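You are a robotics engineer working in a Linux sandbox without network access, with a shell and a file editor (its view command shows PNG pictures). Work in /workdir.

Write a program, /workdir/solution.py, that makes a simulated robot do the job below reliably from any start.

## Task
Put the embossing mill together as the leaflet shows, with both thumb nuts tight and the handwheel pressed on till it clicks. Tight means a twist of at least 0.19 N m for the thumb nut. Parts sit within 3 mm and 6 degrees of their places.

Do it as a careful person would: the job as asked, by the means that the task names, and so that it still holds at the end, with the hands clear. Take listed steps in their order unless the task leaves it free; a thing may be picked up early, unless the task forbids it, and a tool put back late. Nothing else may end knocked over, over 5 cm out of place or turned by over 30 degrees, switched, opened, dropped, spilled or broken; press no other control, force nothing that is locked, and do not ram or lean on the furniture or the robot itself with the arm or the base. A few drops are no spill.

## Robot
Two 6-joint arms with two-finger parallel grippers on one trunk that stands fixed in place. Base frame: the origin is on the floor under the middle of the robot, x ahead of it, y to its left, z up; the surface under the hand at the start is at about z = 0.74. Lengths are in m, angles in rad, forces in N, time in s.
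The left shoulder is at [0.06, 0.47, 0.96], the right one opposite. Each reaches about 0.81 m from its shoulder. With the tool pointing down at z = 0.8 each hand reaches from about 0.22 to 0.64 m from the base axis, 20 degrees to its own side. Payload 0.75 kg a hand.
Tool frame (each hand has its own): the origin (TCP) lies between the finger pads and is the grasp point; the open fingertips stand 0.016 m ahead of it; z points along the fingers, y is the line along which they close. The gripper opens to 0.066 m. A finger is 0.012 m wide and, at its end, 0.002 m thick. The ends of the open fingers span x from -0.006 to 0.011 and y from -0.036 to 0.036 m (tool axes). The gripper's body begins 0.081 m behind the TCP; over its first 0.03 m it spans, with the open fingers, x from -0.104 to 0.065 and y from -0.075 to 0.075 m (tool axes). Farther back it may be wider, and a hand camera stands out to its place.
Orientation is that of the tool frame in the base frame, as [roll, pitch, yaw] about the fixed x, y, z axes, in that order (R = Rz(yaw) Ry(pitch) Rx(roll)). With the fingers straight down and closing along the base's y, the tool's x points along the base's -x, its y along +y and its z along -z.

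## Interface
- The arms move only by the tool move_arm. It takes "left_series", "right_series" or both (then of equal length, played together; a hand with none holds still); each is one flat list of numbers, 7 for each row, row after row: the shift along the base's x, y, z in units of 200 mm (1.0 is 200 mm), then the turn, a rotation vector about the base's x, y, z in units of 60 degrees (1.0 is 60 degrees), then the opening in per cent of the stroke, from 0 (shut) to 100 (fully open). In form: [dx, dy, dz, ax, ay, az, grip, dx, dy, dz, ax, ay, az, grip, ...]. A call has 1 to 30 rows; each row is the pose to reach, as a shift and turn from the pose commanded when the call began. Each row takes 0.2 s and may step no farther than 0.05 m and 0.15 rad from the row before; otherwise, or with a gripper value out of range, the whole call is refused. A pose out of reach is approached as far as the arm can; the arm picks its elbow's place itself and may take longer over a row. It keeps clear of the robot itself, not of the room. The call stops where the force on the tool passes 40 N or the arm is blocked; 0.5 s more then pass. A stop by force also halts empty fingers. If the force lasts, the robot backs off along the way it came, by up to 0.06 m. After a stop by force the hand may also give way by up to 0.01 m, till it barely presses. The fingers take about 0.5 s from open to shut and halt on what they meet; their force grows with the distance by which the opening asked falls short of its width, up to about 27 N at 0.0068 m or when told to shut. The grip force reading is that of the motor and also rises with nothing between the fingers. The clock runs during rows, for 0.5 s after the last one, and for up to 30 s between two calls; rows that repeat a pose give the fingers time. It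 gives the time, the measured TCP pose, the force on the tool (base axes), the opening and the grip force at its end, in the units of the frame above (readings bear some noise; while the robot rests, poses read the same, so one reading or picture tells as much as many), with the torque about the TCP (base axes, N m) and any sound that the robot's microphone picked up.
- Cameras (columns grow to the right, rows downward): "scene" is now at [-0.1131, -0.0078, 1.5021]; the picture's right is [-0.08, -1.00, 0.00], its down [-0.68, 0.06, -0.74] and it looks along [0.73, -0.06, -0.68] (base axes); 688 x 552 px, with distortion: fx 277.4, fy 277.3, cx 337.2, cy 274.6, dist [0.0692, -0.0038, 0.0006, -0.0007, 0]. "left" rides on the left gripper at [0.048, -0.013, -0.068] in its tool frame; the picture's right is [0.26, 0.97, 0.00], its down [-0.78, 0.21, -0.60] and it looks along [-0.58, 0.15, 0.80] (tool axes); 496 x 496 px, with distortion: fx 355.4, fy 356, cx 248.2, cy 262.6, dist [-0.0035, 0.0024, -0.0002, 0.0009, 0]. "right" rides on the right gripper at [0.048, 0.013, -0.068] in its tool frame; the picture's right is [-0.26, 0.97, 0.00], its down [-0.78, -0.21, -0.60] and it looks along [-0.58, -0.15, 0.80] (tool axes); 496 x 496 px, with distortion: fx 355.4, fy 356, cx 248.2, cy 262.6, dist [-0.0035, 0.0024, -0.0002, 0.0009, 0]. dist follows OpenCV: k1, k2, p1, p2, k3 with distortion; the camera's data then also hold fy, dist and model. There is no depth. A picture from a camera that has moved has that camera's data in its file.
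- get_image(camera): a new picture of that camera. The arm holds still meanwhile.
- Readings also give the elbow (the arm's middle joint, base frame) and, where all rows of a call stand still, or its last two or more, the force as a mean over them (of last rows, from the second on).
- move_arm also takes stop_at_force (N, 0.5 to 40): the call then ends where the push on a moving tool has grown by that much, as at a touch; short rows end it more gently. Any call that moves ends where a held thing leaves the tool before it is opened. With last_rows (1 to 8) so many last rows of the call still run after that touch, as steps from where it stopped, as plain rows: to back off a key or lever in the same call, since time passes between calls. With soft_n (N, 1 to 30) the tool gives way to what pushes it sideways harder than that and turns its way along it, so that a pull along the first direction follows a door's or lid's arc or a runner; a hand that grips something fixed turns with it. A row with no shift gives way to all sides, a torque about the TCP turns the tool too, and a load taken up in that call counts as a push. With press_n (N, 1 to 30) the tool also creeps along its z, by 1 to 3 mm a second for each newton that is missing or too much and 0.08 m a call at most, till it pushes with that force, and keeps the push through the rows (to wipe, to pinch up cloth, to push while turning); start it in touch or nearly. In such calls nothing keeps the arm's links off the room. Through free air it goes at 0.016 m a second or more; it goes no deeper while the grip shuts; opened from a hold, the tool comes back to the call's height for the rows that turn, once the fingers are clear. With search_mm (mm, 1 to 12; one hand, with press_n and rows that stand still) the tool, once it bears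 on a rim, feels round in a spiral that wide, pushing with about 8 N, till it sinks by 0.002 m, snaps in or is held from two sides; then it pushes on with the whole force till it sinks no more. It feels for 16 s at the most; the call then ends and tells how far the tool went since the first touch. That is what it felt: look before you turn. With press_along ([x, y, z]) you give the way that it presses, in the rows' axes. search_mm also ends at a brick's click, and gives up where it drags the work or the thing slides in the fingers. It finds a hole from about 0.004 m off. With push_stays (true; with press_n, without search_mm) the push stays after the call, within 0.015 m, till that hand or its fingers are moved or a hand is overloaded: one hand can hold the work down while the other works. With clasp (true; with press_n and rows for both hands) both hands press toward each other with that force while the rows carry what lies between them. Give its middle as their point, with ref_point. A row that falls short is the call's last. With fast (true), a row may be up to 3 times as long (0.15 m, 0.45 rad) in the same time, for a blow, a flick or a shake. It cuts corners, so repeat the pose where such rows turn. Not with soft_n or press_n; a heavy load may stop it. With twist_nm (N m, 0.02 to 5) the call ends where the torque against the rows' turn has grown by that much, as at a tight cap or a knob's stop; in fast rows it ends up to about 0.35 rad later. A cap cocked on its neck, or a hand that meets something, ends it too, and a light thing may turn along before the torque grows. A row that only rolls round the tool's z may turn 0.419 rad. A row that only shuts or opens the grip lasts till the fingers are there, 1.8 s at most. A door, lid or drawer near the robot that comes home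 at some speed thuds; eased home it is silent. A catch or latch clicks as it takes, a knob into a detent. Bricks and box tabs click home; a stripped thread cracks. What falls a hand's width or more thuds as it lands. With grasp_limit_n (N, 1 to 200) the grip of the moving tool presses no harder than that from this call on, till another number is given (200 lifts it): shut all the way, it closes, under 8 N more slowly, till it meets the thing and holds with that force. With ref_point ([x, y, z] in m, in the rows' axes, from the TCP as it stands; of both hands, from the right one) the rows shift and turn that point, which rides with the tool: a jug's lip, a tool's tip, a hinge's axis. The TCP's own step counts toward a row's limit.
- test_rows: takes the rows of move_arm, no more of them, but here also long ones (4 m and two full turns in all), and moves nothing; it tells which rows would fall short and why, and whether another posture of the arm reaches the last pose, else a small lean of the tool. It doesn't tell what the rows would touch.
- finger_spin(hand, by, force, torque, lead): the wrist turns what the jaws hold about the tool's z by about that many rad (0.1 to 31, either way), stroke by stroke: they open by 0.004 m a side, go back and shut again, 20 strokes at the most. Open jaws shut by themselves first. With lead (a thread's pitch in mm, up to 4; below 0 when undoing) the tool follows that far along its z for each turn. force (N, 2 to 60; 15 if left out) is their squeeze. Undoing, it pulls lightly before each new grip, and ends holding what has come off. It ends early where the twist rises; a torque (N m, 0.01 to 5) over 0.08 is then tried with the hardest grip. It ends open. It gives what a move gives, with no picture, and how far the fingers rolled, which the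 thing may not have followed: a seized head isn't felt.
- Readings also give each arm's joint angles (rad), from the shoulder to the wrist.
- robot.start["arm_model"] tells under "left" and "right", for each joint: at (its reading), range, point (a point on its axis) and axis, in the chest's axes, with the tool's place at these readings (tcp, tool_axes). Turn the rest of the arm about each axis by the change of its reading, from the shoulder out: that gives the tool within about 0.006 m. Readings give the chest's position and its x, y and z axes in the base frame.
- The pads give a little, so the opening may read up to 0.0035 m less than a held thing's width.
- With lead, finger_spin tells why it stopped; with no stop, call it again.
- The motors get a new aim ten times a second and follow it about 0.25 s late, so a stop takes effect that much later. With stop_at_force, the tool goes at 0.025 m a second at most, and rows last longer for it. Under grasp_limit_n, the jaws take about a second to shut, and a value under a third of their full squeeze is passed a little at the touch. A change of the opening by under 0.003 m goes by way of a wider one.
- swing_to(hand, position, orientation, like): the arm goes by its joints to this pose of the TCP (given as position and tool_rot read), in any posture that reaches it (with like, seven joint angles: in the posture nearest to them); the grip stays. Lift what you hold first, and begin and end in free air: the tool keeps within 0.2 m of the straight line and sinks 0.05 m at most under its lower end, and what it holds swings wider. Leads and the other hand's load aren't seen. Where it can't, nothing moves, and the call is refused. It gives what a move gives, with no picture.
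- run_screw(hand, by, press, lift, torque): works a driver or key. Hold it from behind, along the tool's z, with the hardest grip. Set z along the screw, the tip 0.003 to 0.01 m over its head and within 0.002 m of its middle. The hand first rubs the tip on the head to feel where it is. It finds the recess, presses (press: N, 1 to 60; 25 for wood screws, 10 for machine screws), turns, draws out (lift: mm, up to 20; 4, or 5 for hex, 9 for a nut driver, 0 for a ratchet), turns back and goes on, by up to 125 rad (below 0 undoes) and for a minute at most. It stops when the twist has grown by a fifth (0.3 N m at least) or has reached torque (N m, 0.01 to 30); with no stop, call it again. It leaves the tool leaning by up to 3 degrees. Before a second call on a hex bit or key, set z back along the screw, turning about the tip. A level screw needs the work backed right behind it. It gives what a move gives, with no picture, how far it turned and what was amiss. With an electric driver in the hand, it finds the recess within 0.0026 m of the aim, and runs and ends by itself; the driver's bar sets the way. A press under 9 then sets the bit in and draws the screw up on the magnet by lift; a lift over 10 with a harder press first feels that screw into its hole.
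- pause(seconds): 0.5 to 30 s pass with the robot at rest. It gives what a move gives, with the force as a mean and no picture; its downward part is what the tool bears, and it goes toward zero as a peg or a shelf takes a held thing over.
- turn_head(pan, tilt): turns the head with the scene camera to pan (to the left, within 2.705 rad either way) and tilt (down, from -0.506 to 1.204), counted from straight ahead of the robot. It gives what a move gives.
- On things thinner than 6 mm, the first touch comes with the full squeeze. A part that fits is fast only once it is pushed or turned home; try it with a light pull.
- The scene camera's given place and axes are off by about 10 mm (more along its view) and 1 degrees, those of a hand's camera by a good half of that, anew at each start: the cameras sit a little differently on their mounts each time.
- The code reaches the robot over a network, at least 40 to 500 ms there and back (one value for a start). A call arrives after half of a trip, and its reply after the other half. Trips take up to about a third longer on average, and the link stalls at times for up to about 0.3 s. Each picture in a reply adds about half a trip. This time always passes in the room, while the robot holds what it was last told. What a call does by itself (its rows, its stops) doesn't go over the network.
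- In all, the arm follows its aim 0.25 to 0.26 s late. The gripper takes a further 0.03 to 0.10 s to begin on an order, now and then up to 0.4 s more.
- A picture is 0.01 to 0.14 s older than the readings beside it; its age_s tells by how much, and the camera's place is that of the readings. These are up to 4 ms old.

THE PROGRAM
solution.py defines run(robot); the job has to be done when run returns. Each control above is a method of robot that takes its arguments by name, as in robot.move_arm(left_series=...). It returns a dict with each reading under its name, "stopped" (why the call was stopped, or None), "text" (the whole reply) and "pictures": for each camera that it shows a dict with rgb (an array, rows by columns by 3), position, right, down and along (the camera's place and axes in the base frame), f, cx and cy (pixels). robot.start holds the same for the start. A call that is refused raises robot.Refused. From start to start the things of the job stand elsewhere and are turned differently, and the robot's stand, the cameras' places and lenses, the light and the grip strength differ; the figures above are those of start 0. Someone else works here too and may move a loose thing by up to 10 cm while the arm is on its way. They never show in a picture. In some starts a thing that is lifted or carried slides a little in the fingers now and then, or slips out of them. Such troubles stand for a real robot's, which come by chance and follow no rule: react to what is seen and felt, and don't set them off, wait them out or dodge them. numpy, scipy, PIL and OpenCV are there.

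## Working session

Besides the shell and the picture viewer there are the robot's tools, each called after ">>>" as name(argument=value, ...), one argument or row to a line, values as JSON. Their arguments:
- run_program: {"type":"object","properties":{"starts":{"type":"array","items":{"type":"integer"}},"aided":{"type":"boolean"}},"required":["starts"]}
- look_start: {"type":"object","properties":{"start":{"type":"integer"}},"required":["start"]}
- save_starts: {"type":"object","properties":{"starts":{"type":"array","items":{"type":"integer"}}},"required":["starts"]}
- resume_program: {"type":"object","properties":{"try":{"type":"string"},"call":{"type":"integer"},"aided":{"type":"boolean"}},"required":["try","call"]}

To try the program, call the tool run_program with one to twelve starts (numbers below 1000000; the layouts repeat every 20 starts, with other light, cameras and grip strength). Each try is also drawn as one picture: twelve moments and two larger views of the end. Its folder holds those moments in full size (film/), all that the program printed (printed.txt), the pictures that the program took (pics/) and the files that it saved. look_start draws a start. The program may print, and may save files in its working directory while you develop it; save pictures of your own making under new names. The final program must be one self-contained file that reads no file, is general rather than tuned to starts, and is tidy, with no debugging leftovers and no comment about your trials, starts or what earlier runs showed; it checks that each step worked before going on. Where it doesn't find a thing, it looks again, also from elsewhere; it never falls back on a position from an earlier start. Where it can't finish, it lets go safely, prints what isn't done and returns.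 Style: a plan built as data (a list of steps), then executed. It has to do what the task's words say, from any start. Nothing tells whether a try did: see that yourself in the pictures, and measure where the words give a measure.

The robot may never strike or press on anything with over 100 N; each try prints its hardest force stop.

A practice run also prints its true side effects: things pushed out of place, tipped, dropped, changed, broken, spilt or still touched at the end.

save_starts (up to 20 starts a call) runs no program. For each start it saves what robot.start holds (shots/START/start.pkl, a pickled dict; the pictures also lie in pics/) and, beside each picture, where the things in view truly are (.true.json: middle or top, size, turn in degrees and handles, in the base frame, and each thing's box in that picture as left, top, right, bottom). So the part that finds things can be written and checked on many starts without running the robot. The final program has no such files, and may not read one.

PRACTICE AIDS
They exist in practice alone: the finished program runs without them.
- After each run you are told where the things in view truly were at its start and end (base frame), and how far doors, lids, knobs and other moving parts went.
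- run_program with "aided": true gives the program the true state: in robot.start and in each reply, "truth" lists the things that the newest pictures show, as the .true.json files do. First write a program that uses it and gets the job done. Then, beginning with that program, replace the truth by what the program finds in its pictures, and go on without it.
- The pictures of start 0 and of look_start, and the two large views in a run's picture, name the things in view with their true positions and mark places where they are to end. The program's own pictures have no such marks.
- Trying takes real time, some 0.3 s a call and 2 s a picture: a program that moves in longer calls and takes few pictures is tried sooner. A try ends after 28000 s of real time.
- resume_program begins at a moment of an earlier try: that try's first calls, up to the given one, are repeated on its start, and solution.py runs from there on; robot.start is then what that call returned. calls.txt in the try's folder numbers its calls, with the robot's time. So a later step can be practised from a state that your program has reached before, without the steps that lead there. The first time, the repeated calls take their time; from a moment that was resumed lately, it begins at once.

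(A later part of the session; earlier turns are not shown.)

```bash
cd /workdir && cut -c1-130 runs/016_start0/printed.txt
```

```text
=== step 2 rubber roller: call 118, 0 s real, 1 s cpu
      mv l c119 err [-1.73 -0.72  5.37 -0.72 -1.11  0.17] F [2.3, -1.9, 1.5] w 66.0
      mv r c121 err [ -2.41  -1.77 -11.33  -1.08   0.77  -0.14] F [-4.0, -7.1, -0.5] w 66.3
dq [  0.     4.2    9.47   0.   -13.67   0.  ] sag [ 0.44 19.7  21.21  0.81  1.83  0.24]
run 0 lead [ 0.9  -9.52 -9.68  5.77  5.73  5.58] err [ 1.88  3.09  0.07  0.6  -0.52  0.25]
run 1 lead [ 1.63 -3.87 -4.59  6.79  4.82  3.27] err [ 1.13  1.08  4.5   0.49 -0.28 -0.16]
run 2 lead [ 3.92 -5.3  -4.2   1.16 -0.05  9.23] err [ 0.84  0.19  3.84  0.31  0.14 -0.02]
run 3 lead [ 0.76 -7.04 -1.95  6.27  3.28  2.16] err [ 0.7   1.49  3.61  0.4  -0.21 -0.18]
run 4 lead [  3.23 -11.91   1.92   3.66  -4.94   4.27] err [ 1.04  0.3   2.16 -0.03  0.14 -0.23]
run 5 lead [  3.07 -12.49   5.51   2.45  -5.64   4.83] err [ 1.05  1.13  2.91  0.12  0.15 -0.2 ]
   down 1 lead [  3.01 -12.3    7.57   2.43  -6.94   4.82] err [ 1.14  1.41  3.62  0.17  0.13 -0.2 ]
   down 2 lead [  2.72 -11.65   1.4    2.34  -4.55   4.82] err [ 0.55  0.51  2.14  0.01  0.21 -0.19]
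   down 3 lead [  2.72 -10.8    1.56   2.34  -4.03   4.82] err [ 0.63  0.7   2.63  0.09  0.17 -0.19]
   down 6 lead [ 3.05 -9.28 -0.51  2.43 -2.39  4.81] err [ 0.77  0.53  2.82  0.15  0.14 -0.21]
   down 9 lead [ 2.69 -6.81  1.51  2.31 -3.71  4.8 ] err [ 0.76  1.04  4.72  0.31  0.07 -0.19]
   down 20 lead [ 2.19 -5.25 -1.19  2.86 -3.57  4.76] err [ 0.44  0.68  4.73  0.25  0.07 -0.16]
   wait [ 0.01  0.68  1.43  0.01 -0.83  0.  ]
run 6 lead [ 4.63 -6.55 -2.19  2.91  0.88  4.46] err [ 1.75  0.45  3.78  0.36  0.01 -0.31]
run 7 lead [ 2.91 -8.15 -2.47  1.19  3.09  2.42] err [ 0.73  1.2   2.86  0.42  0.09 -0.34]
run 8 lead [ 2.04 -5.44 -3.07  4.45  1.4   5.85] err [ 0.75  0.82  4.12  0.36 -0.08 -0.06]
run 9 lead [-0.79 -6.81 -2.97  9.03  1.05 -1.05] err [ 0.16  0.98  3.42  0.18 -0.28 -0.25]
   down 1 lead [-1.07 -6.94 -3.78  7.89 -0.08 -1.04] err [-0.36  0.73  3.1   0.09 -0.17 -0.24]
   down 2 lead [-1.2  -5.93 -3.61  7.84  1.32 -1.04] err [-0.27  1.12  3.69  0.23 -0.23 -0.24]
   down 3 lead [-1.04 -5.52 -8.66  7.9   3.86 -1.03] err [-0.5   0.38  2.41  0.12 -0.18 -0.24]
   down 6 lead [-1.04 -3.34 -4.76  7.91  0.29 -1.01] err [-0.31  0.79  4.71  0.25 -0.24 -0.24]
   down 9 lead [-1.46 -3.46 -8.59  7.76  2.85 -0.99] err [-0.73  0.46  3.52  0.18 -0.2  -0.22]
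   down 20 lead [-1.33 -4.33 -1.48  7.78 -1.78 -0.92] err [-0.25  1.36  5.14  0.26 -0.24 -0.22]
   wait [0.03 1.22 0.55 0.   0.86 0.  ]
run 10 lead [ 2.33 -7.14 -7.98  3.67  1.14  5.49] err [ 0.17 -0.45  1.76  0.02  0.12 -0.11]
run 11 lead [ 0.02 -4.83 -3.87  5.82 -0.53  2.74] err [-0.21  0.64  4.21  0.22 -0.1  -0.11]
run 12 lead [ 1.65 -6.2  -5.51  2.86  3.01  5.98] err [ 0.13  0.72  2.99  0.32  0.04 -0.05]
run 13 lead [-0.13 -7.83 -8.23  4.59  2.25  1.81] err [-0.8   0.11  1.33  0.01  0.07 -0.17]
   back 1 [-0.18  0.86  0.38 -0.08 -2.92  0.  ] lead [ -0.35 -11.49  -9.52   4.17  -0.17   1.21]
   back 2 [-0.08  0.78 -1.64 -0.03 -0.94  0.  ] lead [ -0.85 -14.2   -8.4    3.62   2.31   0.61]
   back 3 [-0.08  1.2  -4.15 -0.02 -5.27  0.  ] lead [ -1.24 -17.43  -6.78   3.11  -1.51   0.01]
   back 4 [ 0.    1.42 -5.58 -0.   -8.67  0.  ] lead [ -1.73 -20.44  -6.25   2.59  -4.42  -0.59]
   back 5 [ 0.11  1.46 -5.27  0.03 -3.93  0.  ] lead [ -2.24 -23.29  -7.46   2.06   0.82  -1.19]
   back 6 [-0.36  0.93 -5.49  0.22 -8.    0.  ] lead [ -2.16 -25.56  -8.15   1.37  -2.75  -1.79]
   back 7 [ -0.43   0.99  -6.97   0.2  -11.53   0.  ] lead [ -2.49 -28.42  -7.56   0.89  -5.78  -2.39]
   back 8 [ -1.04   0.28 -12.24  -0.03  -5.55   0.  ] lead [ -2.28 -30.51  -3.19   0.62   0.7   -2.99]
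   back 9 [ -1.04  -0.05 -12.3   -0.03  -5.67   0.  ] lead [ -2.68 -32.98  -4.04   0.12   1.08  -3.59]
   back 10 [ -2.08  -0.25 -12.68   0.33 -12.43   0.  ] lead [ -2.05 -35.57  -4.55  -0.74  -5.17  -4.19]
   back 11 [ -2.09  -1.01 -12.74   0.32 -11.75   0.  ] lead [ -2.44 -37.61  -5.4   -1.23  -3.99  -4.79]
   back 12 [ -2.44  -1.72 -13.15   0.21 -14.72   0.  ] lead [ -2.49 -39.71  -5.88  -1.62  -6.47  -5.39]
   back 13 [ -5.14  -7.91 -13.75  -0.06  -9.68  -2.  ] lead [ -0.19 -36.32  -6.18  -1.85  -0.93  -3.99]
      mv r c166 err [ 4.35  2.26  9.32  1.02 -1.56  0.19] F [4.4, 2.5, 1.1] w 66.3
      mv l c167 err [  0.01   3.15 -12.48   0.65   0.89   0.05] F [0.6, 0.0, 1.3] w 66.0
dq [  0.     8.94   1.54   2.79 -10.1   -3.93] sag [ 3.4  22.36  0.1   0.09  8.2  -3.63]
run 0 lead [-0.43 -5.41 -0.83  8.88 -4.64 -9.63] err [-1.09 -1.28  0.1  -0.22  0.03 -0.51]
run 1 lead [ 1.38 -5.13 -4.27  8.93 -3.5  -5.59] err [-1.28 -0.46 -0.88 -0.02  0.11  0.1 ]
run 2 lead [ 0.76 -7.7  -6.41  1.73 -1.3  -2.95] err [-1.11  0.92 -2.69  0.29  0.04  0.05]
run 3 lead [ 1.5  -2.86 -7.27  5.13  0.99 -3.57] err [-0.89 -0.38 -0.19 -0.05 -0.15  0.04]
run 4 lead [  4.35  -4.34 -10.63  -1.7    3.02   4.87] err [-1.95 -0.62 -1.78  0.15 -0.19  0.1 ]
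run 5 lead [ 3.4  -5.84 -3.56  0.85 -0.03  0.83] err [-0.53 -1.16 -0.62  0.07 -0.27  0.06]
   down 1 lead [ 3.15 -5.54 -3.63  1.4  -1.92  0.05] err [-0.75 -0.85 -0.59  0.12 -0.18  0.07]
   down 2 lead [ 3.18 -4.46 -4.93  1.89 -2.11 -0.72] err [-1.04 -0.75 -0.4   0.13 -0.15  0.05]
   down 3 lead [ 3.35 -5.35 -6.63  0.57  0.34 -1.5 ] err [-1.23 -0.64 -1.29  0.19 -0.16 -0.08]
   down 6 lead [ 2.94 -8.95 -7.33  2.1  -2.14 -3.83] err [-2.31  0.2  -3.73  0.39  0.19 -0.1 ]
   down 9 lead [ 2.67 -6.07 -6.87  3.17 -1.72 -3.17] err [-1.75 -0.18 -1.96  0.22  0.04 -0.03]
   down 20 lead [ 2.66 -5.48 -5.09  2.4  -3.11 -2.81] err [-1.32 -0.3  -1.09  0.21 -0.03 -0.02]
   wait [ 0.7   0.38  1.04  0.27 -0.13  0.  ]
run 6 lead [ 4.15 -8.43 -1.72  7.07 -0.76 -3.88] err [-1.24 -2.19 -1.75 -0.06 -0.02 -0.05]
run 7 lead [  4.27 -10.68  -9.69  -2.26   4.7    5.02] err [-2.26 -0.37 -4.98  0.27 -0.02  0.07]
run 8 lead [ 2.3  -7.52 -1.39  0.63 -1.52  3.09] err [-0.02 -0.63 -0.95  0.07 -0.23  0.26]
run 9 lead [ 2.2  -3.79 -8.1   6.46  0.52 -6.25] err [-1.63 -0.56 -1.06  0.02 -0.01 -0.11]
   down 1 lead [ 2.   -2.36 -8.43  6.96 -1.18 -7.05] err [-1.76 -0.35 -0.44  0.05  0.02 -0.1 ]
   down 2 lead [ 1.64 -4.77 -9.01  7.5  -2.14 -7.85] err [-2.33  0.23 -2.06  0.17  0.22 -0.09]
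   down 3 lead [ 1.53 -3.47 -8.45  8.03 -3.84 -4.65] err [-2.25  0.24 -1.24  0.09  0.22  0.12]
   down 6 lead [ 1.89 -2.91 -7.13  7.79 -2.89 -5.05] err [-1.75 -0.34 -0.45  0.01  0.08  0.06]
   down 9 lead [ 1.85 -6.29 -7.12  7.59 -4.14 -7.47] err [-2.37  0.18 -2.41  0.22  0.29 -0.06]
   down 20 lead [ 1.07 -2.93 -7.98  6.44  0.71 -6.42] err [-1.17 -0.13 -0.47 -0.02 -0.06 -0.06]
   wait [ 0.53  0.68  1.35  0.16 -0.62  0.  ]
run 10 lead [  2.26 -12.45  -1.75   3.52  -0.33  -2.92] err [-0.9  -0.58 -3.92  0.18  0.05 -0.  ]
run 11 lead [ 4.17 -6.59 -0.36  4.64 -4.63 -3.5 ] err [-0.94 -1.84 -0.38  0.08 -0.08 -0.05]
run 12 lead [  2.74  -6.75 -13.62   3.82   1.42  -0.02] err [-3.39  0.59 -4.37  0.25  0.29  0.12]
run 13 lead [ 1.54 -6.23 -7.87  6.73 -2.29 -3.88] err [-2.11  0.28 -2.52  0.14  0.22  0.11]
   back 1 [ 0.11  0.37 -0.28  0.08 -0.32 -0.  ] lead [ 1.04 -9.4  -8.49  6.15 -2.11 -3.28]
   back 2 [ 0.37  0.78 -1.09  3.2   1.37  3.  ] lead [  0.38 -12.61  -8.58   2.53   0.08   0.32]
   back 3 [ 0.62  0.5  -1.89  2.25 -6.88  1.  ] lead [ -0.28 -15.13  -8.68   2.98  -7.67  -1.08]
   back 4 [ 0.54  0.53 -3.74  0.22 -8.97  1.  ] lead [ -0.59 -17.96  -7.73   4.51  -9.26  -0.48]
   back 5 [ 0.53 -0.07 -5.58 -1.79 -2.28 -0.  ] lead [ -0.99 -20.15  -6.79   6.02  -2.07  -0.88]
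   back 6 [ 0.62 -0.15 -5.74 -1.75 -2.19 -4.  ] lead [ -1.48 -22.88  -7.53   5.48  -1.49  -4.28]
   back 7 [ 0.6  -0.5  -5.77 -1.79 -5.65 -0.  ] lead [ -1.85 -25.33  -8.4    5.02  -4.44   0.32]
   back 8 [ 0.55 -0.89 -5.98 -1.77 -5.62 -0.  ] lead [ -2.2  -27.74  -9.09   4.5   -3.91   0.92]
   back 9 [ -0.45  -0.83  -9.73  -1.63 -11.57  -0.  ] lead [ -1.61 -30.6   -6.24   3.86  -9.36   1.52]
   back 10 [-0.61 -1.26 -9.3  -1.54  0.44 -2.  ] lead [ -1.85 -32.97  -7.57   3.27   3.15   0.12]
   back 11 [-0.48 -2.24 -8.96 -1.51 -7.13  1.  ] lead [ -2.38 -34.79  -8.81   2.74  -3.92   3.72]
   back 12 [ -1.15  -3.12 -12.61  -3.71  -9.3   -6.  ] lead [ -2.11 -36.71  -6.06   4.44  -5.59  -2.68]
   back 13 [ -1.17  -4.29 -13.08  -4.69  -8.69  -7.  ] lead [ -2.49 -38.33  -6.49   4.92  -4.48  -3.08]
END 210 calls, 0 pictures, 49 s real, 1 s cpu
```

```bash
cd /workdir; ls; wc -l src/*.py; cat src/a_geometry.py src/b_solids.py
```

```text
base.py
bb.pkl
col.pkl
debug.py
dev.py
e1.py
ex1.py
fr.pkl
kin0.py
mk.py
mont.py
mount.pkl
pics
pm.py
runs
shots
solution.py
src
start0
t.py
t2.py
t3.py
tab.py
v.py
   92 src/a_geometry.py
  125 src/b_solids.py
  201 src/c_models.py
  216 src/d_fitting.py
  107 src/e_finding.py
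  220 src/f_arm.py
  110 src/g_planning.py
  219 src/h_job.py
  295 src/i_skills.py
   28 src/j_plan.py
 1613 total
"""Puts the embossing mill together with two arms and their hand cameras.

All lengths are in mm, poses are 4x4 matrices.  Parts are found by fitting small
solid models to the edges in the pictures; every move near a part is steered by
such a fit.
"""
from collections import Counter
from dataclasses import dataclass, field
from functools import cache
from itertools import combinations

import cv2
import numpy as np
from scipy.optimize import least_squares
from scipy.spatial.transform import Rotation

# ---------------------------------------------------------------- geometry

EX, EY, EZ = np.eye(3)


def unit(v):
    v = np.asarray(v, float)
    return v / (np.linalg.norm(v, axis=-1, keepdims=True) + 1e-12)


def rotation(vector):
    return Rotation.from_rotvec(vector).as_matrix()


def rotvec(matrix):
    return Rotation.from_matrix(matrix[:3, :3]).as_rotvec()


def pose(position=(0, 0, 0), axes=np.eye(3)):
    T = np.eye(4)
    T[:3, :3], T[:3, 3] = axes, position
    return T


def shift(x=0.0, y=0.0, z=0.0):
    return pose((x, y, z))


def turn(axis, degrees):
    return pose(axes=rotation(np.radians(degrees) * np.asarray(axis, float)))


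def inv(T):
    return pose(-T[:3, :3].T @ T[:3, 3], T[:3, :3].T)


def apply(T, points):
    return np.asarray(points, float) @ T[:3, :3].T + T[:3, 3]


def nudged(T, twist):
    """T shifted by twist[:3] and turned about its own origin by twist[3:]."""
    return pose(T[:3, 3] + twist[:3], rotation(twist[3:]) @ T[:3, :3])


def difference(A, B):
    """The twist that takes B to A."""
    return np.r_[A[:3, 3] - B[:3, 3], rotvec(A[:3, :3] @ B[:3, :3].T)]


def angle(a, b):
    return float(np.degrees(np.arccos(np.clip(unit(a) @ unit(b), -1, 1))))


def heading(T):
    return float(np.degrees(np.arctan2(T[1, 0], T[0, 0])))


def wrapped(degrees, period=360.0):
    return (degrees + period / 2) % period - period / 2


def spread(mm, degrees, axes=np.eye(3)):
    """Covariance of a twist, from standard deviations along and about the given axes."""
    sd = np.r_[np.broadcast_to(mm, 3), np.radians(np.broadcast_to(degrees, 3))]
    B = np.kron(np.eye(2), axes[:3, :3]) * sd
    return B @ B.T


def carried(cov, origin, point):
    """Covariance of a twist about origin, as a twist about another point."""
    A = np.eye(6)
    A[:3, 3:] = np.cross(np.eye(3), np.asarray(point) - origin).T
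    return A @ cov @ A.T


# ---------------------------------------------------------------- solid models

class Shape:
    """A union of convex solids, with points along its edges."""

    SIDES = 18

    def __init__(self, spacing=1.5):
        self.spacing = spacing
        self.solids, self.stuff, self.corners = [], [], []
        self.edges, self.cones = [], []

    def _solid(self, low, high, stuff):
        low, high = np.array(low, float), np.array(high, float)
        points = np.r_[low, high]
        faces = [low, high] + [np.array([low[i - 1], low[i], high[i], high[i - 1]]) for i in range(len(low))]
        planes = []
        for face in faces:
            middle = face.mean(0)
            normal = unit(np.cross(face - middle, np.roll(face, -1, 0) - middle).sum(0))
            normal *= np.sign(normal @ (middle - points.mean(0)))
            planes.append(np.r_[normal, (points @ normal).max()])
        self.solids.append(np.array(planes + [planes[0]] * (self.SIDES + 2 - len(planes))))
        self.stuff.append(stuff)
        self.corners.append(points)

    def line(self, a, b):
        a, b = np.array(a, float), np.array(b, float)
        count = max(1, round(np.linalg.norm(b - a) / self.spacing - 0.3))
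        along = (np.arange(count)[:, None] + 0.8) / (count + 0.6)
        self.edges.append(np.c_[a + along * (b - a), np.tile(unit(b - a), (count, 1)), np.zeros(count)])

    def circle(self, centre, axis, radius, mark=False):
        """A round edge; a mark is one that needs no crease in the solids, like the rim of a hole."""
        count = max(10, round(2 * np.pi * radius / self.spacing))
        out = self._ring(axis, count)
        self.edges.append(np.c_[np.array(centre) + radius * out, np.cross(axis, out), np.full(count, mark)])

    @staticmethod
    def _ring(axis, count):
        u = np.roll(axis, 1)
        phase = np.arange(count)[:, None] * 2 * np.pi / count
        return np.cos(phase) * u + np.sin(phase) * np.cross(axis, u)

    def loft(self, low, high, stuff, edges=True):
        self._solid(low, high, stuff)
        for i in range(len(low) if edges else 0):
            self.line(low[i - 1], low[i])
            self.line(high[i - 1], high[i])
            self.line(low[i], high[i])

    def box(self, x, y, z, stuff, top=None, edges=True):
        """A box over the given spans; top gives other x and y spans for its upper face."""
        def face(x, y, z):
            return [(x[0], y[0], z), (x[1], y[0], z), (x[1], y[1], z), (x[0], y[1], z)]
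        self.loft(face(x, y, z[0]), face(*(top or (x, y)), z[1]), stuff, edges)

    def lathe(self, origin, axis, profile, stuff):
        """A turned body; the profile lists (place along the axis, radius)."""
        ring = self._ring(axis, self.SIDES)
        for (s0, r0), (s1, r1) in zip(profile, profile[1:]):
            if s0 != s1:
                a, b = origin + s0 * axis, origin + s1 * axis
                self._solid(a + r0 * ring, b + r1 * ring, stuff)
                self.cones.append((a, b, r0, r1))
        for s, r in profile:
            self.circle(origin + s * axis, axis, r)

    def done(self):
        self.planes = np.array(self.solids, np.float32)
        self.stuff = np.array(self.stuff)
        self.middles = np.array([(c.min(0) + c.max(0)) / 2 for c in self.corners])
        self.radii = np.array([np.linalg.norm(c - m, axis=1).max() for c, m in zip(self.corners, self.middles)])
        self.edges = np.concatenate(self.edges or [np.zeros((0, 7))])
        return self

    def outline(self, eye):
        """Edge points, their tangents and marks, with the outlines of round solids seen from eye."""
        found = [self.edges]
        for a, b, r0, r1 in self.cones:
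            length, axis = np.linalg.norm(b - a), unit(b - a)
            height = (eye - a) @ axis
            across = eye - a - height * axis
            cos = np.clip((r0 + (r1 - r0) * height / length) / (np.linalg.norm(across) + 1e-9), -1, 1)
            count = max(1, round(length / self.spacing - 0.3))
            along = (np.arange(count)[:, None] + 0.8) / (count + 0.6)
            for side in (-1, 1):
                out = cos * unit(across) + side * np.sqrt(1 - cos * cos) * np.cross(axis, unit(across))
                start, end = a + r0 * out, b + r1 * out
                found.append(np.c_[start + along * (end - start), np.tile(unit(end - start), (count, 1)),
                                   np.zeros(count)])
        found = np.concatenate(found)
        return found[:, :3], found[:, 3:6], found[:, 6] > 0

    def cast(self, eye, rays):
        """For unit rays from eye: distance, stuff and surface normal of the first hit."""
        distance, stuff, normal = np.full(len(rays), np.inf), np.zeros(len(rays), int), np.zeros((len(rays), 3))
        to = self.middles - eye
        ray, solid = np.nonzero((to * to).sum(1) - (rays @ to.T) ** 2 < self.radii ** 2)
        planes = self.planes[solid]
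        rate = np.einsum('npk,nk->np', planes[..., :3], rays[ray].astype(np.float32)) + 1e-12
        t = (self.planes[..., 3] - self.planes[..., :3] @ eye.astype(np.float32))[solid] / rate
        entering = np.where(rate < 0, t, -np.inf)
        enter = entering.max(1, initial=-np.inf)
        hit = np.nonzero((enter > 0) & (enter < np.where(rate > 0, t, np.inf).min(1, initial=np.inf)))[0]
        hit = hit[np.argsort(-enter[hit])]
        distance[ray[hit]], stuff[ray[hit]] = enter[hit], self.stuff[solid[hit]]
        normal[ray[hit]] = planes[hit, entering[hit].argmax(1), :3]
        return distance, stuff, normal

    def depth(self, points):
        """How far points lie inside the shape; outside it is negative."""
        return (self.planes[..., 3, None] - self.planes[..., :3] @ points.T.astype(np.float32)).min(1).max(0)


def cast(bodies, eye, rays):
    """The first hits among (shape, pose) pairs."""
    distance, stuff, normal = np.full(len(rays), np.inf), np.zeros(len(rays), int), np.zeros((len(rays), 3))
    for shape, T in bodies:
        d, s, n = shape.cast(apply(inv(T), eye), rays @ T[:3, :3])
        nearer = d < distance
        distance[nearer], stuff[nearer], normal[nearer] = d[nearer], s[nearer], n[nearer] @ T[:3, :3].T
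    return distance, stuff, normal
```

```bash
cd /workdir; cat src/c_models.py src/d_fitting.py
```

```text
# ---------------------------------------------------------------- the mill and the hand

GREEN, STEEL, BRONZE, BLACK, BRASS, WHITE, RED, FINGER, GUARD = range(1, 10)
SIGNS = (-1, 1)
TABLE = 740.0           # height of the work surface
HOUSING, POST, POST_TOP, STUD_TOP = 55.0, 22.0, 94.0, 114.0     # x of the housings, y of studs and dowels
PILLAR = (17.0, 50.0)


def frame_shape():
    """The frame: x runs along the rollers to the handwheel's side, the studs stand at +y."""
    s = Shape(2.5)
    s.box((-74.3, 74.3), (-85.1, 85.1), (0.8, 11.9), GREEN)
    for sx in SIGNS:
        x = sx * HOUSING
        xs = (x - 6.95, x + 6.95)
        s.box(xs, (-32, 32), (11.9, 33), GREEN)
        for sy in SIGNS:
            s.box(xs, (sy * 5.4, sy * 32), (33, 43), GREEN)
            s.box(xs, (sy * 10.4, sy * 32), (43, 91), GREEN)
            s.box(xs, (sy * 10.4, sy * 32), (91, POST_TOP), GREEN, top=(xs, (sy * 12.3, sy * 32)))
            pillar = np.array([sx * PILLAR[0], sy * PILLAR[1], 0])
            s.lathe(pillar, EZ, [(11.9, 8.1), (46, 8.1)], GREEN)
            s.lathe(pillar, EZ, [(46, 2.9), (50, 2.9), (52, 1.6)], STEEL)
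        s.lathe(np.array([x, -POST, 0]), EZ, [(POST_TOP, 2.9), (100.5, 2.9), (103, 1.6)], STEEL)
        s.lathe(np.array([x, POST, 0]), EZ, [(POST_TOP, 2.9), (113, 2.9), (STUD_TOP, 2.2)], STEEL)
    return s.done()


def slider_shape(height, stuff):
    """The four flanges with which a bearing or a block rides on its housing."""
    s = Shape()
    for sx in SIGNS:
        for sy in SIGNS:
            xs, ys = (sx * 7.35, sx * 10.25), (sy * 7.6, sy * 14.95)
            s.box(xs, ys, (3, height), stuff)
            s.box((sx * 9, sx * 10.25), ys, (0, 3), stuff, top=(xs, ys))
    return s


def bearing_shape():
    s, xs = slider_shape(27, BRONZE), (-7.35, 7.35)
    s.box(xs, (-9.95, 9.95), (0, 22), BRONZE)
    for sy in SIGNS:
        s.box(xs, (sy * 5.3, sy * 9.95), (22, 25), BRONZE)
        s.box(xs, (sy * 5.3, sy * 9.95), (25, 27), BRONZE, top=(xs, (sy * 7, sy * 9.95)))
    return s.done()


def block_shape():
    s, xs = slider_shape(23.2, BLACK), (-7.35, 7.35)
    s.box(xs, (-9.95, 9.95), (5.3, 23.2), BLACK)
    for sy in SIGNS:
        s.box(xs, (sy * 5.3, sy * 9.95), (1, 5.3), BLACK)
    return s.done()


def plate_shape(x, y, corner, holes, radius, stuff):
    s = Shape()
    rim = [(x, y - corner), (x - corner, y), (corner - x, y), (-x, y - corner)]
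    rim += [(-a, -b) for a, b in rim]
    s.loft([(a, b, 0) for a, b in rim], [(a, b, 8) for a, b in rim], stuff)
    for a, b in holes:
        for z in (0, 8):
            s.circle((a, b, z), EZ, radius, mark=True)
    return s.done()


def nut_shape():
    s = Shape(1.2)
    s.lathe(np.zeros(3), EZ, [(0, 12.1), (15, 12.1)], BRASS)
    for z in (0, 15):
        s.circle((0, 0, z), EZ, 3.2, mark=True)
    return s.done()


def roller_shape(stuff, long_end):
    s = Shape(1.5)
    s.lathe(np.zeros(3), EX, [(-42.5, 15.93), (42.5, 15.93)], stuff)
    collar, short = [(42.5, 7), (46, 7), (47, 6), (47, 5)], [(63.4, 5), (64, 4.4)]
    s.lathe(np.zeros(3), -EX, collar + short, STEEL)
    s.lathe(np.zeros(3), EX, collar + ([(68, 5), (68, 4), (81.2, 4), (84, 2.5)] if long_end else short), STEEL)
    return s.done()


def wheel_shape():
    """The handwheel: its hub's face is at x = 0."""
    s = Shape()
    s.lathe(np.zeros(3), EX, [(0, 9.55), (5.2, 9.55), (5.2, 25.85), (21.4, 25.85)], RED)
    s.circle((0, 0, 0), EX, 4.1, mark=True)
    return s.done()


@cache
def finger_shape(width, margin=0.0):
    """Both fingers at an opening, in the tool frame; with a margin they only serve to mask the view."""
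    s = Shape(1.5)
    for side in SIGNS:
        def section(z, x0, x1, y0, y1):
            ys = side * (width / 2 + y0 - margin), side * (width / 2 + y1 + margin)
            return np.array([(x0 - margin, ys[0], z), (x1 + margin, ys[0], z),
                             (x1 + margin, ys[1], z), (x0 - margin, ys[1], z)])
        tip, waist = section(16 + margin, -1.6, 8.4, 0.15, 1.85), section(-35, -19.5, 18.7, 4.95, 23.75)
        knuckle, root = section(-45, -23, 26, 5.5, 26), section(-81, -23, 20, 8, 27)
        s.loft(tip, waist, GUARD if margin else FINGER, edges=False)
        s.loft(waist, knuckle, GUARD, edges=False)
        s.loft(knuckle, root, GUARD, edges=False)
        for i in range(4):
            s.line(tip[i - 1], tip[i])
            s.line(tip[i], tip[i] + 0.85 * (waist[i] - tip[i]))
    return s.done()


@cache
def hand_shape(width):
    """The whole hand, for keeping it clear of things."""
    s, fingers = Shape(4.0), finger_shape(width)
    for corners in fingers.corners:
        s.loft(corners[:4], corners[4:], GUARD)
    s.box((-26, 26), (-75, 75), (-112, -81), GUARD)
    s.box((-60, 30), (-40, 40), (-200, -108), GUARD)
    s.box((-104, -56), (-23, 23), (-140, -86), GUARD)
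    s.box((26, 65), (-25, 25), (-90, -65), GUARD)
    return s.done()


@dataclass(eq=False)
class Kind:
    """A kind of part.  Its origin is at the middle of its foot, or on its axis."""
    name: str
    shape: Shape
    stuff: int
    twins: list                 # turns that leave the part looking and working the same
    rests: list                 # the ways in which it can lie on a level surface
    grips: list = ()            # (tool pose in the part's frame, opening when shut on it, cost)
    axis: np.ndarray = None     # the axis of a round part
    holes: np.ndarray = None    # the line from one hole of a plate to the other

    def __post_init__(self):
        self.corners = np.concatenate(self.shape.corners)
        self.body = [c for c, stuff in zip(self.shape.corners, self.shape.stuff) if stuff == self.stuff]
        body = np.concatenate(self.body)
        self.middle = (body.min(0) + body.max(0)) / 2

    def foot(self, T):
        return apply(T, self.corners)[:, 2].min()

    def nearest(self, T, wanted):
        """Of the poses that mean the same as T, the one that is turned most like wanted."""
        best = max((T @ twin for twin in self.twins), key=lambda U: np.trace(U[:3, :3].T @ wanted[:3, :3]))
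        if self.axis is not None:
            best = best @ turn(self.axis, np.degrees(rotvec(inv(best) @ wanted) @ self.axis))
        return best


def grip(point, closing, lean=0.0, depth=0.0):
    """The tool coming from above, with a point of the part between the fingertips, depth behind their ends."""
    down = pose(axes=np.array([np.cross(closing, -EZ), closing, -EZ]).T)
    return shift(*point) @ down @ turn(EY, lean) @ shift(-3.4, 0, depth - 16)


def about(point, axis, degrees):
    return shift(*point) @ turn(axis, degrees) @ shift(*-np.array(point))


SAME = np.eye(4)
HALF_TURN = [SAME, turn(EZ, 180)]
SPINS = range(0, 360, 10)
ON_ANY_FACE = [SAME, turn(EX, 90), turn(EY, 90), turn(EX, 180)]
LEANS = (0, -10, 10, -20, 20, -30, 30)


def slider_grips(z):
    return [(grip((0, y, z), EX, lean), 20.2, abs(lean) / 10 + (y > 0)) for y in (-11.3, 11.3) for lean in LEANS]


def roller_grips():
    return [(grip((x, 0, 0), side * EY, lean, 4), 30.8, abs(lean) / 15 + abs(x) / 3)
            for x in (0, -8, 8) for side in SIGNS for lean in (0, -10, 10, -15, 15, -30, 30)]


FRAME = Kind('mill frame', frame_shape(), GREEN, [SAME], [SAME])
RUBBER_ROLLER = Kind('rubber roller', roller_shape(BLACK, False), BLACK,
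                     [turn(EX, a) @ half for a in SPINS for half in HALF_TURN], [SAME], roller_grips(), axis=EX)
BRASS_ROLLER = Kind('brass roller', roller_shape(BRASS, True), BRASS,
                    [turn(EX, a) for a in SPINS], [SAME], roller_grips(), axis=EX)
BEARING = Kind('bronze bearing', bearing_shape(), BRONZE, HALF_TURN, ON_ANY_FACE, slider_grips(18))
BLOCK = Kind('pressure block', block_shape(), BLACK, HALF_TURN, ON_ANY_FACE, slider_grips(16))
BAR = Kind('clamp bar', plate_shape(7.9, 32, 2, [(0, -POST), (0, POST)], 3.25, STEEL), STEEL, HALF_TURN, [SAME],
           [(grip((0, 0, 2.5), EX, lean), 15.5, abs(lean) / 10) for lean in LEANS], holes=2 * POST * EY)
NUT = Kind('thumb nut', nut_shape(), BRASS, [turn(EZ, a) for a in SPINS], [SAME],
           [(grip((0, 3.4, 4.5), EX, lean), 24.0, abs(lean) / 10) for lean in (0, -10, 10, -20, 20, -30, 30, -40, 40)],
           axis=EZ)
FEED_TABLE = Kind('feed table', plate_shape(29, 28, 1.6, [(-PILLAR[0], 0), (PILLAR[0], 0)], 3.1, WHITE), WHITE,
                  HALF_TURN, [SAME], [(grip((0, y, 2.5), EX, lean), 57.7, abs(lean) / 10 + abs(y) / 10)
                                      for y in (0, -7, 7, -14, 14) for lean in LEANS], holes=2 * PILLAR[0] * EX)
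WHEEL = Kind('handwheel', wheel_shape(), RED, [turn(EX, a) for a in SPINS], [SAME, turn(EY, 90), turn(EY, -90)],
             [(grip((13.3, 0, 0), side * EY, lean, 7), 50.3, abs(lean) / 15) for side in SIGNS for lean in LEANS],
             axis=EX)


# ---------------------------------------------------------------- fitting models to pictures

@dataclass
class Fit:
    pose: np.ndarray
    cov: np.ndarray
    score: float        # share of the expected edges that the picture shows
    count: int          # number of expected edge points


class Picture:
    """One picture, with its camera's pose and the solids that ride in front of the camera."""

    BINS = 8

    def __init__(self, data, camera=None, fingers=(), white=None):
        self.rgb = np.asarray(data['rgb'])
        self.size = np.array(self.rgb.shape[1::-1])
        self.focal = np.array([data['f'], data.get('fy', data['f'])])
        self.centre = np.array([data['cx'], data['cy']])
        self.dist = np.array(data.get('dist', np.zeros(5)), float)
        self.camera = self.reported(data) if camera is None else camera
        self.fingers, self.white = list(fingers), white
        self.smooth = cv2.GaussianBlur(self.rgb.astype(np.float32), (0, 0), 0.9)
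        mixed = self.smooth @ np.array([[0.4, 1.5, 0], [0.4, -1.5, 1.2], [0.2, 0, -1.2]], np.float32)
        self.dx, self.dy = (cv2.Sobel(mixed, -1, a, 1 - a, scale=0.125) for a in (1, 0))
        self.level = 1.2 + 0.022 * cv2.GaussianBlur(mixed[..., 0], (0, 0), 3)
        self._maps = {}

    @staticmethod
    def reported(data):
        axes = np.array([data['right'], data['down'], data['along']]).T
        return pose(np.array(data['position']) * 1000, Rotation.from_matrix(axes).as_matrix())

    @property
    def eye(self):
        return self.camera[:3, 3]

    def project(self, points):
        c = apply(inv(self.camera), points)
        x, y = np.moveaxis(np.clip(c[..., :2] / np.maximum(c[..., 2:], 1e-3), -3, 3), -1, 0)
        k1, k2, p1, p2, k3 = self.dist
        r = x * x + y * y
        radial = 1 + np.minimum(r, 4) * (k1 + np.minimum(r, 4) * (k2 + r * k3))
        return self.centre + self.focal * np.stack([x * radial + 2 * p1 * x * y + p2 * (r + 2 * x * x),
                                                    y * radial + 2 * p2 * x * y + p1 * (r + 2 * y * y)], -1)

    def rays(self, pixels):
        flat = ((np.array(pixels, float).reshape(-1, 1, 2) - self.centre) / self.focal)
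        flat = cv2.undistortPoints(flat, np.eye(3), self.dist)[:, 0]
        return unit(np.c_[flat, np.ones(len(flat))] @ self.camera[:3, :3].T)

    def on_plane(self, pixels, z):
        rays = self.rays(pixels)
        return self.eye + rays * (z - self.eye[2]) / np.minimum(rays[:, 2:], -1e-3)

    def inside(self, pixels, margin=3):
        return ((pixels > margin) & (pixels < self.size - 1 - margin)).all(-1)

    @staticmethod
    def sample(image, pixels):
        pixels = np.asarray(pixels, np.float32)
        return cv2.remap(image, pixels[..., 0], pixels[..., 1], cv2.INTER_LINEAR, borderMode=cv2.BORDER_REPLICATE)

    def edge_maps(self, blur):
        """For each edge direction, how near each pixel is to such an edge."""
        if blur not in self._maps:
            xx, xy, yy = ((a * b).sum(-1) for a, b in ((self.dx, self.dx), (self.dx, self.dy), (self.dy, self.dy)))
            disc = cv2.getStructuringElement(cv2.MORPH_ELLIPSE, (2 * (blur // 2) + 1,) * 2)
            maps = []
            for phase in np.arange(self.BINS) * np.pi / self.BINS:
                c, s = np.cos(phase), np.sin(phase)
                across = c * c * xx + 2 * c * s * xy + s * s * yy
                strength = np.maximum(across - 3 * (xx + yy - across), 0).astype(np.float32)
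                near = cv2.GaussianBlur(cv2.dilate(strength / (strength + self.level ** 2), disc), (0, 0), blur / 2)
                near -= 0.5 * cv2.blur(near, (4 * blur + 5,) * 2)
                near[[0, -1], :] = near[:, [0, -1]] = 0.15
                maps.append(near)
            self._maps[blur] = np.array(maps)
        return self._maps[blur]


class Edges:
    """The edge points of a shape that a picture should show."""

    def __init__(self, picture, shape, T, others=(), limit=700):
        self.picture = picture
        points, tangents, marks = shape.outline(apply(inv(T), picture.eye))
        world = apply(T, points)
        pixels = picture.project(world)
        along = picture.project(world + 0.1 * tangents @ T[:3, :3].T) - pixels
        distance = np.linalg.norm(world - picture.eye, axis=1)
        density = np.linalg.norm(along, axis=1) * 10 * distance / picture.focal[0]
        keep = np.nonzero(picture.inside(pixels) & (density > 0.25) & (distance > 20))[0]
        keep = keep[np.linspace(0, len(keep) - 1, min(len(keep), 3 * limit)).astype(int)]
        self.points, self.tangents, self.weight = points[:0], tangents[:0], np.zeros(0)
        if len(keep) == 0:
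            return
        bodies = [(shape, T)] + list(others) + picture.fingers
        keep = keep[cast(bodies, picture.eye, picture.rays(pixels[keep]))[0] > distance[keep] - 1.0]
        if len(keep) == 0:
            return
        normals = unit(along[keep] @ [[0, 1], [-1, 0]])
        (d0, s0, n0), (d1, s1, n1) = (cast(bodies, picture.eye, picture.rays(pixels[keep] + k * normals))
                                      for k in (-1.6, 1.6))
        step = np.abs(np.minimum(d0, 1e4) - np.minimum(d1, 1e4))
        weight = np.select([marks[keep] | (s0 != s1), (n0 * n1).sum(1) < 0.8, step > 6], [1.0, 0.6, 0.3], 0.0)
        weight *= (np.minimum(d0, d1) > distance[keep] - 15) & (s0 != GUARD) & (s1 != GUARD)
        self.index = keep[weight > 0]
        self.points, self.tangents = points[self.index], tangents[self.index]
        self.weight = (weight * np.minimum(density[keep], 1))[weight > 0]
        self.sides = np.c_[s0, s1][weight > 0]

    def linearise(self, T):
        """Pixels, normals in the picture, and how the pixels move with a twist of T."""
        project, arm = self.picture.project, self.points @ T[:3, :3].T
        world = arm + T[:3, 3]
        pixels = project(world)
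        rate = np.stack([project(world + 0.05 * e) - pixels for e in np.eye(3)], -1) * 20
        normals = unit(np.einsum('nij,nj->ni', rate, self.tangents @ T[:3, :3].T) @ [[0, 1], [-1, 0]])
        return pixels, normals, np.concatenate([rate, np.cross(arm[:, None], rate)], -1)

    def match(self, pixels, normals, reach):
        """The offset of the likeliest edge along each normal, and how clear that edge is."""
        picture = self.picture
        offsets = np.arange(-np.ceil(2 * reach + 1), np.ceil(2 * reach + 1) + 0.1, 0.5)
        line = pixels[:, None] + offsets[:, None] * normals[:, None]
        tangents = (normals @ [[0, -1], [1, 0]])[:, None]
        dx, dy = (sum(picture.sample(d, line + k * tangents) for k in (-1.5, 0, 1.5)) / 3
                  for d in (picture.dx, picture.dy))
        nx, ny = normals[:, 0, None, None], normals[:, 1, None, None]
        across, along = ((dx * nx + dy * ny) ** 2).sum(-1), ((dy * nx - dx * ny) ** 2).sum(-1)
        strength = np.maximum(across - 2 * along, 0)
        clear = strength / (strength + picture.sample(picture.level, pixels[:, None]) ** 2)
        peak = np.zeros_like(clear)
        peak[:, 1:-1] = (across[:, 1:-1] >= across[:, :-2]) & (across[:, 1:-1] > across[:, 2:])
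        best = (peak * clear * strength ** 0.15 * np.exp(-0.5 * (offsets / reach) ** 2)).argmax(1)
        best, rows = np.clip(best, 1, len(offsets) - 2), np.arange(len(best))
        a, b, c = (np.sqrt(across[rows, best + k]) for k in (-1, 0, 1))
        between = np.clip(0.5 * (a - c) / np.minimum(a - 2 * b + c, -1e-6), -1, 1)
        return offsets[best] + 0.5 * between, (clear * peak)[rows, best]

    def refine(self, T, prior, information, reaches):
        """Robust least squares of the pose against the picture's edges and the prior."""
        for reach in reaches:
            pixels, normals, rate = self.linearise(T)
            offset, clear = self.match(pixels, normals, reach)
            J = np.einsum('ni,nik->nk', normals, rate)
            step = np.zeros(6)
            for _ in range(3):
                agree = 1 / (1 + ((offset - J @ step) / (0.6 * reach)) ** 2) ** 2
                w = self.weight * clear * agree * 0.35
                H = information + J.T @ (J * w[:, None])
                step = np.linalg.solve(H, J.T @ (w * offset) + information @ difference(prior, T))
            T = nudged(T, step)
        shown = clear * np.exp(-0.5 * ((offset - J @ step) / 0.9) ** 2)
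        return Fit(T, np.linalg.inv(H), float(shown @ self.weight / (self.weight.sum() + 8)), len(shown))

    def search(self, T, cov, keep=5):
        """Likely poses within the prior's spread, by a random search over blurred edge maps."""
        rng = np.random.default_rng(0)
        pixels, normals, rate = self.linearise(T)
        root = np.linalg.cholesky(cov)
        some = rng.choice(len(pixels), min(len(pixels), 220), replace=False, p=self.weight / self.weight.sum())
        pixels, normals, weight = pixels[some], normals[some], self.weight[some] / self.weight[some].sum()
        rate = (rate[some] @ root).reshape(-1, 6)
        bins = np.round(np.arctan2(normals[:, 1], normals[:, 0]) * Picture.BINS / np.pi).astype(int) % Picture.BINS
        metric = rate.T @ rate / len(some)

        def rate_all(guesses, blur):
            at = (guesses @ rate.T).astype(np.float32).reshape(len(guesses), -1, 2) + (pixels + 0.5).astype(np.float32)
            at = np.clip(at.astype(np.int32), 0, self.picture.size - 1)
            return self.picture.edge_maps(blur)[bins, at[..., 1], at[..., 0]] @ weight - 0.004 * (guesses ** 2).sum(1)

        def best_apart(guesses, scores, count, gap):
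            chosen = []
            while len(chosen) < count and np.isfinite(scores.max()):
                chosen.append(guesses[scores.argmax()])
                away = guesses - chosen[-1]
                scores = np.where(((away @ metric) * away).sum(1) < gap ** 2, -np.inf, scores)
            return np.array(chosen)

        guesses = rng.normal(size=(int(np.clip(12 * np.trace(metric), 300, 6000)), 6)) * 1.2
        guesses = best_apart(guesses, rate_all(guesses, 8), 4 * keep, 7)
        for blur, stride, count in ((8, 4.0, 3 * keep), (4, 2.5, 3 * keep), (4, 1.6, 2 * keep), (2, 1.2, keep)):
            steps = rng.normal(size=(len(guesses), 90, 6)) @ np.linalg.cholesky(
                np.linalg.inv(metric / stride ** 2 + 2 * np.eye(6))).T
            guesses = np.r_[guesses, (guesses[:, None] + steps).reshape(-1, 6)]
            guesses = best_apart(guesses, rate_all(guesses, blur), count, blur + 1)
        return [nudged(T, root @ g) for g in guesses]


def fit(picture, shape, prior, cov, others=(), keep=5):
    """The pose of a shape in a picture, given a prior pose and its covariance."""
    edges = Edges(picture, shape, prior, others)
    if len(edges.points) < 15:
        return Fit(prior, cov, 0.0, len(edges.points))
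    information = np.linalg.inv(cov)

    def merit(found):
        off = difference(found.pose, prior)
        return found.score - 0.003 * off @ information @ off

    fits = []
    for start in [prior] + edges.search(prior, cov, keep):
        fits.append(edges.refine(start, prior, information, (3, 2, 1.5, 1.2)))
    results = []
    for found in sorted(fits, key=merit)[-2:]:
        for reaches in ((2.5, 1.8, 1.3), (1.3, 1.0, 1.0)):
            edges = Edges(picture, shape, found.pose, others)
            found = (edges.refine(found.pose, prior, information, reaches) if len(edges.points) >= 15
                     else Fit(prior, cov, 0.0, len(edges.points)))
        results.append(found)
    return max(results, key=merit)
```

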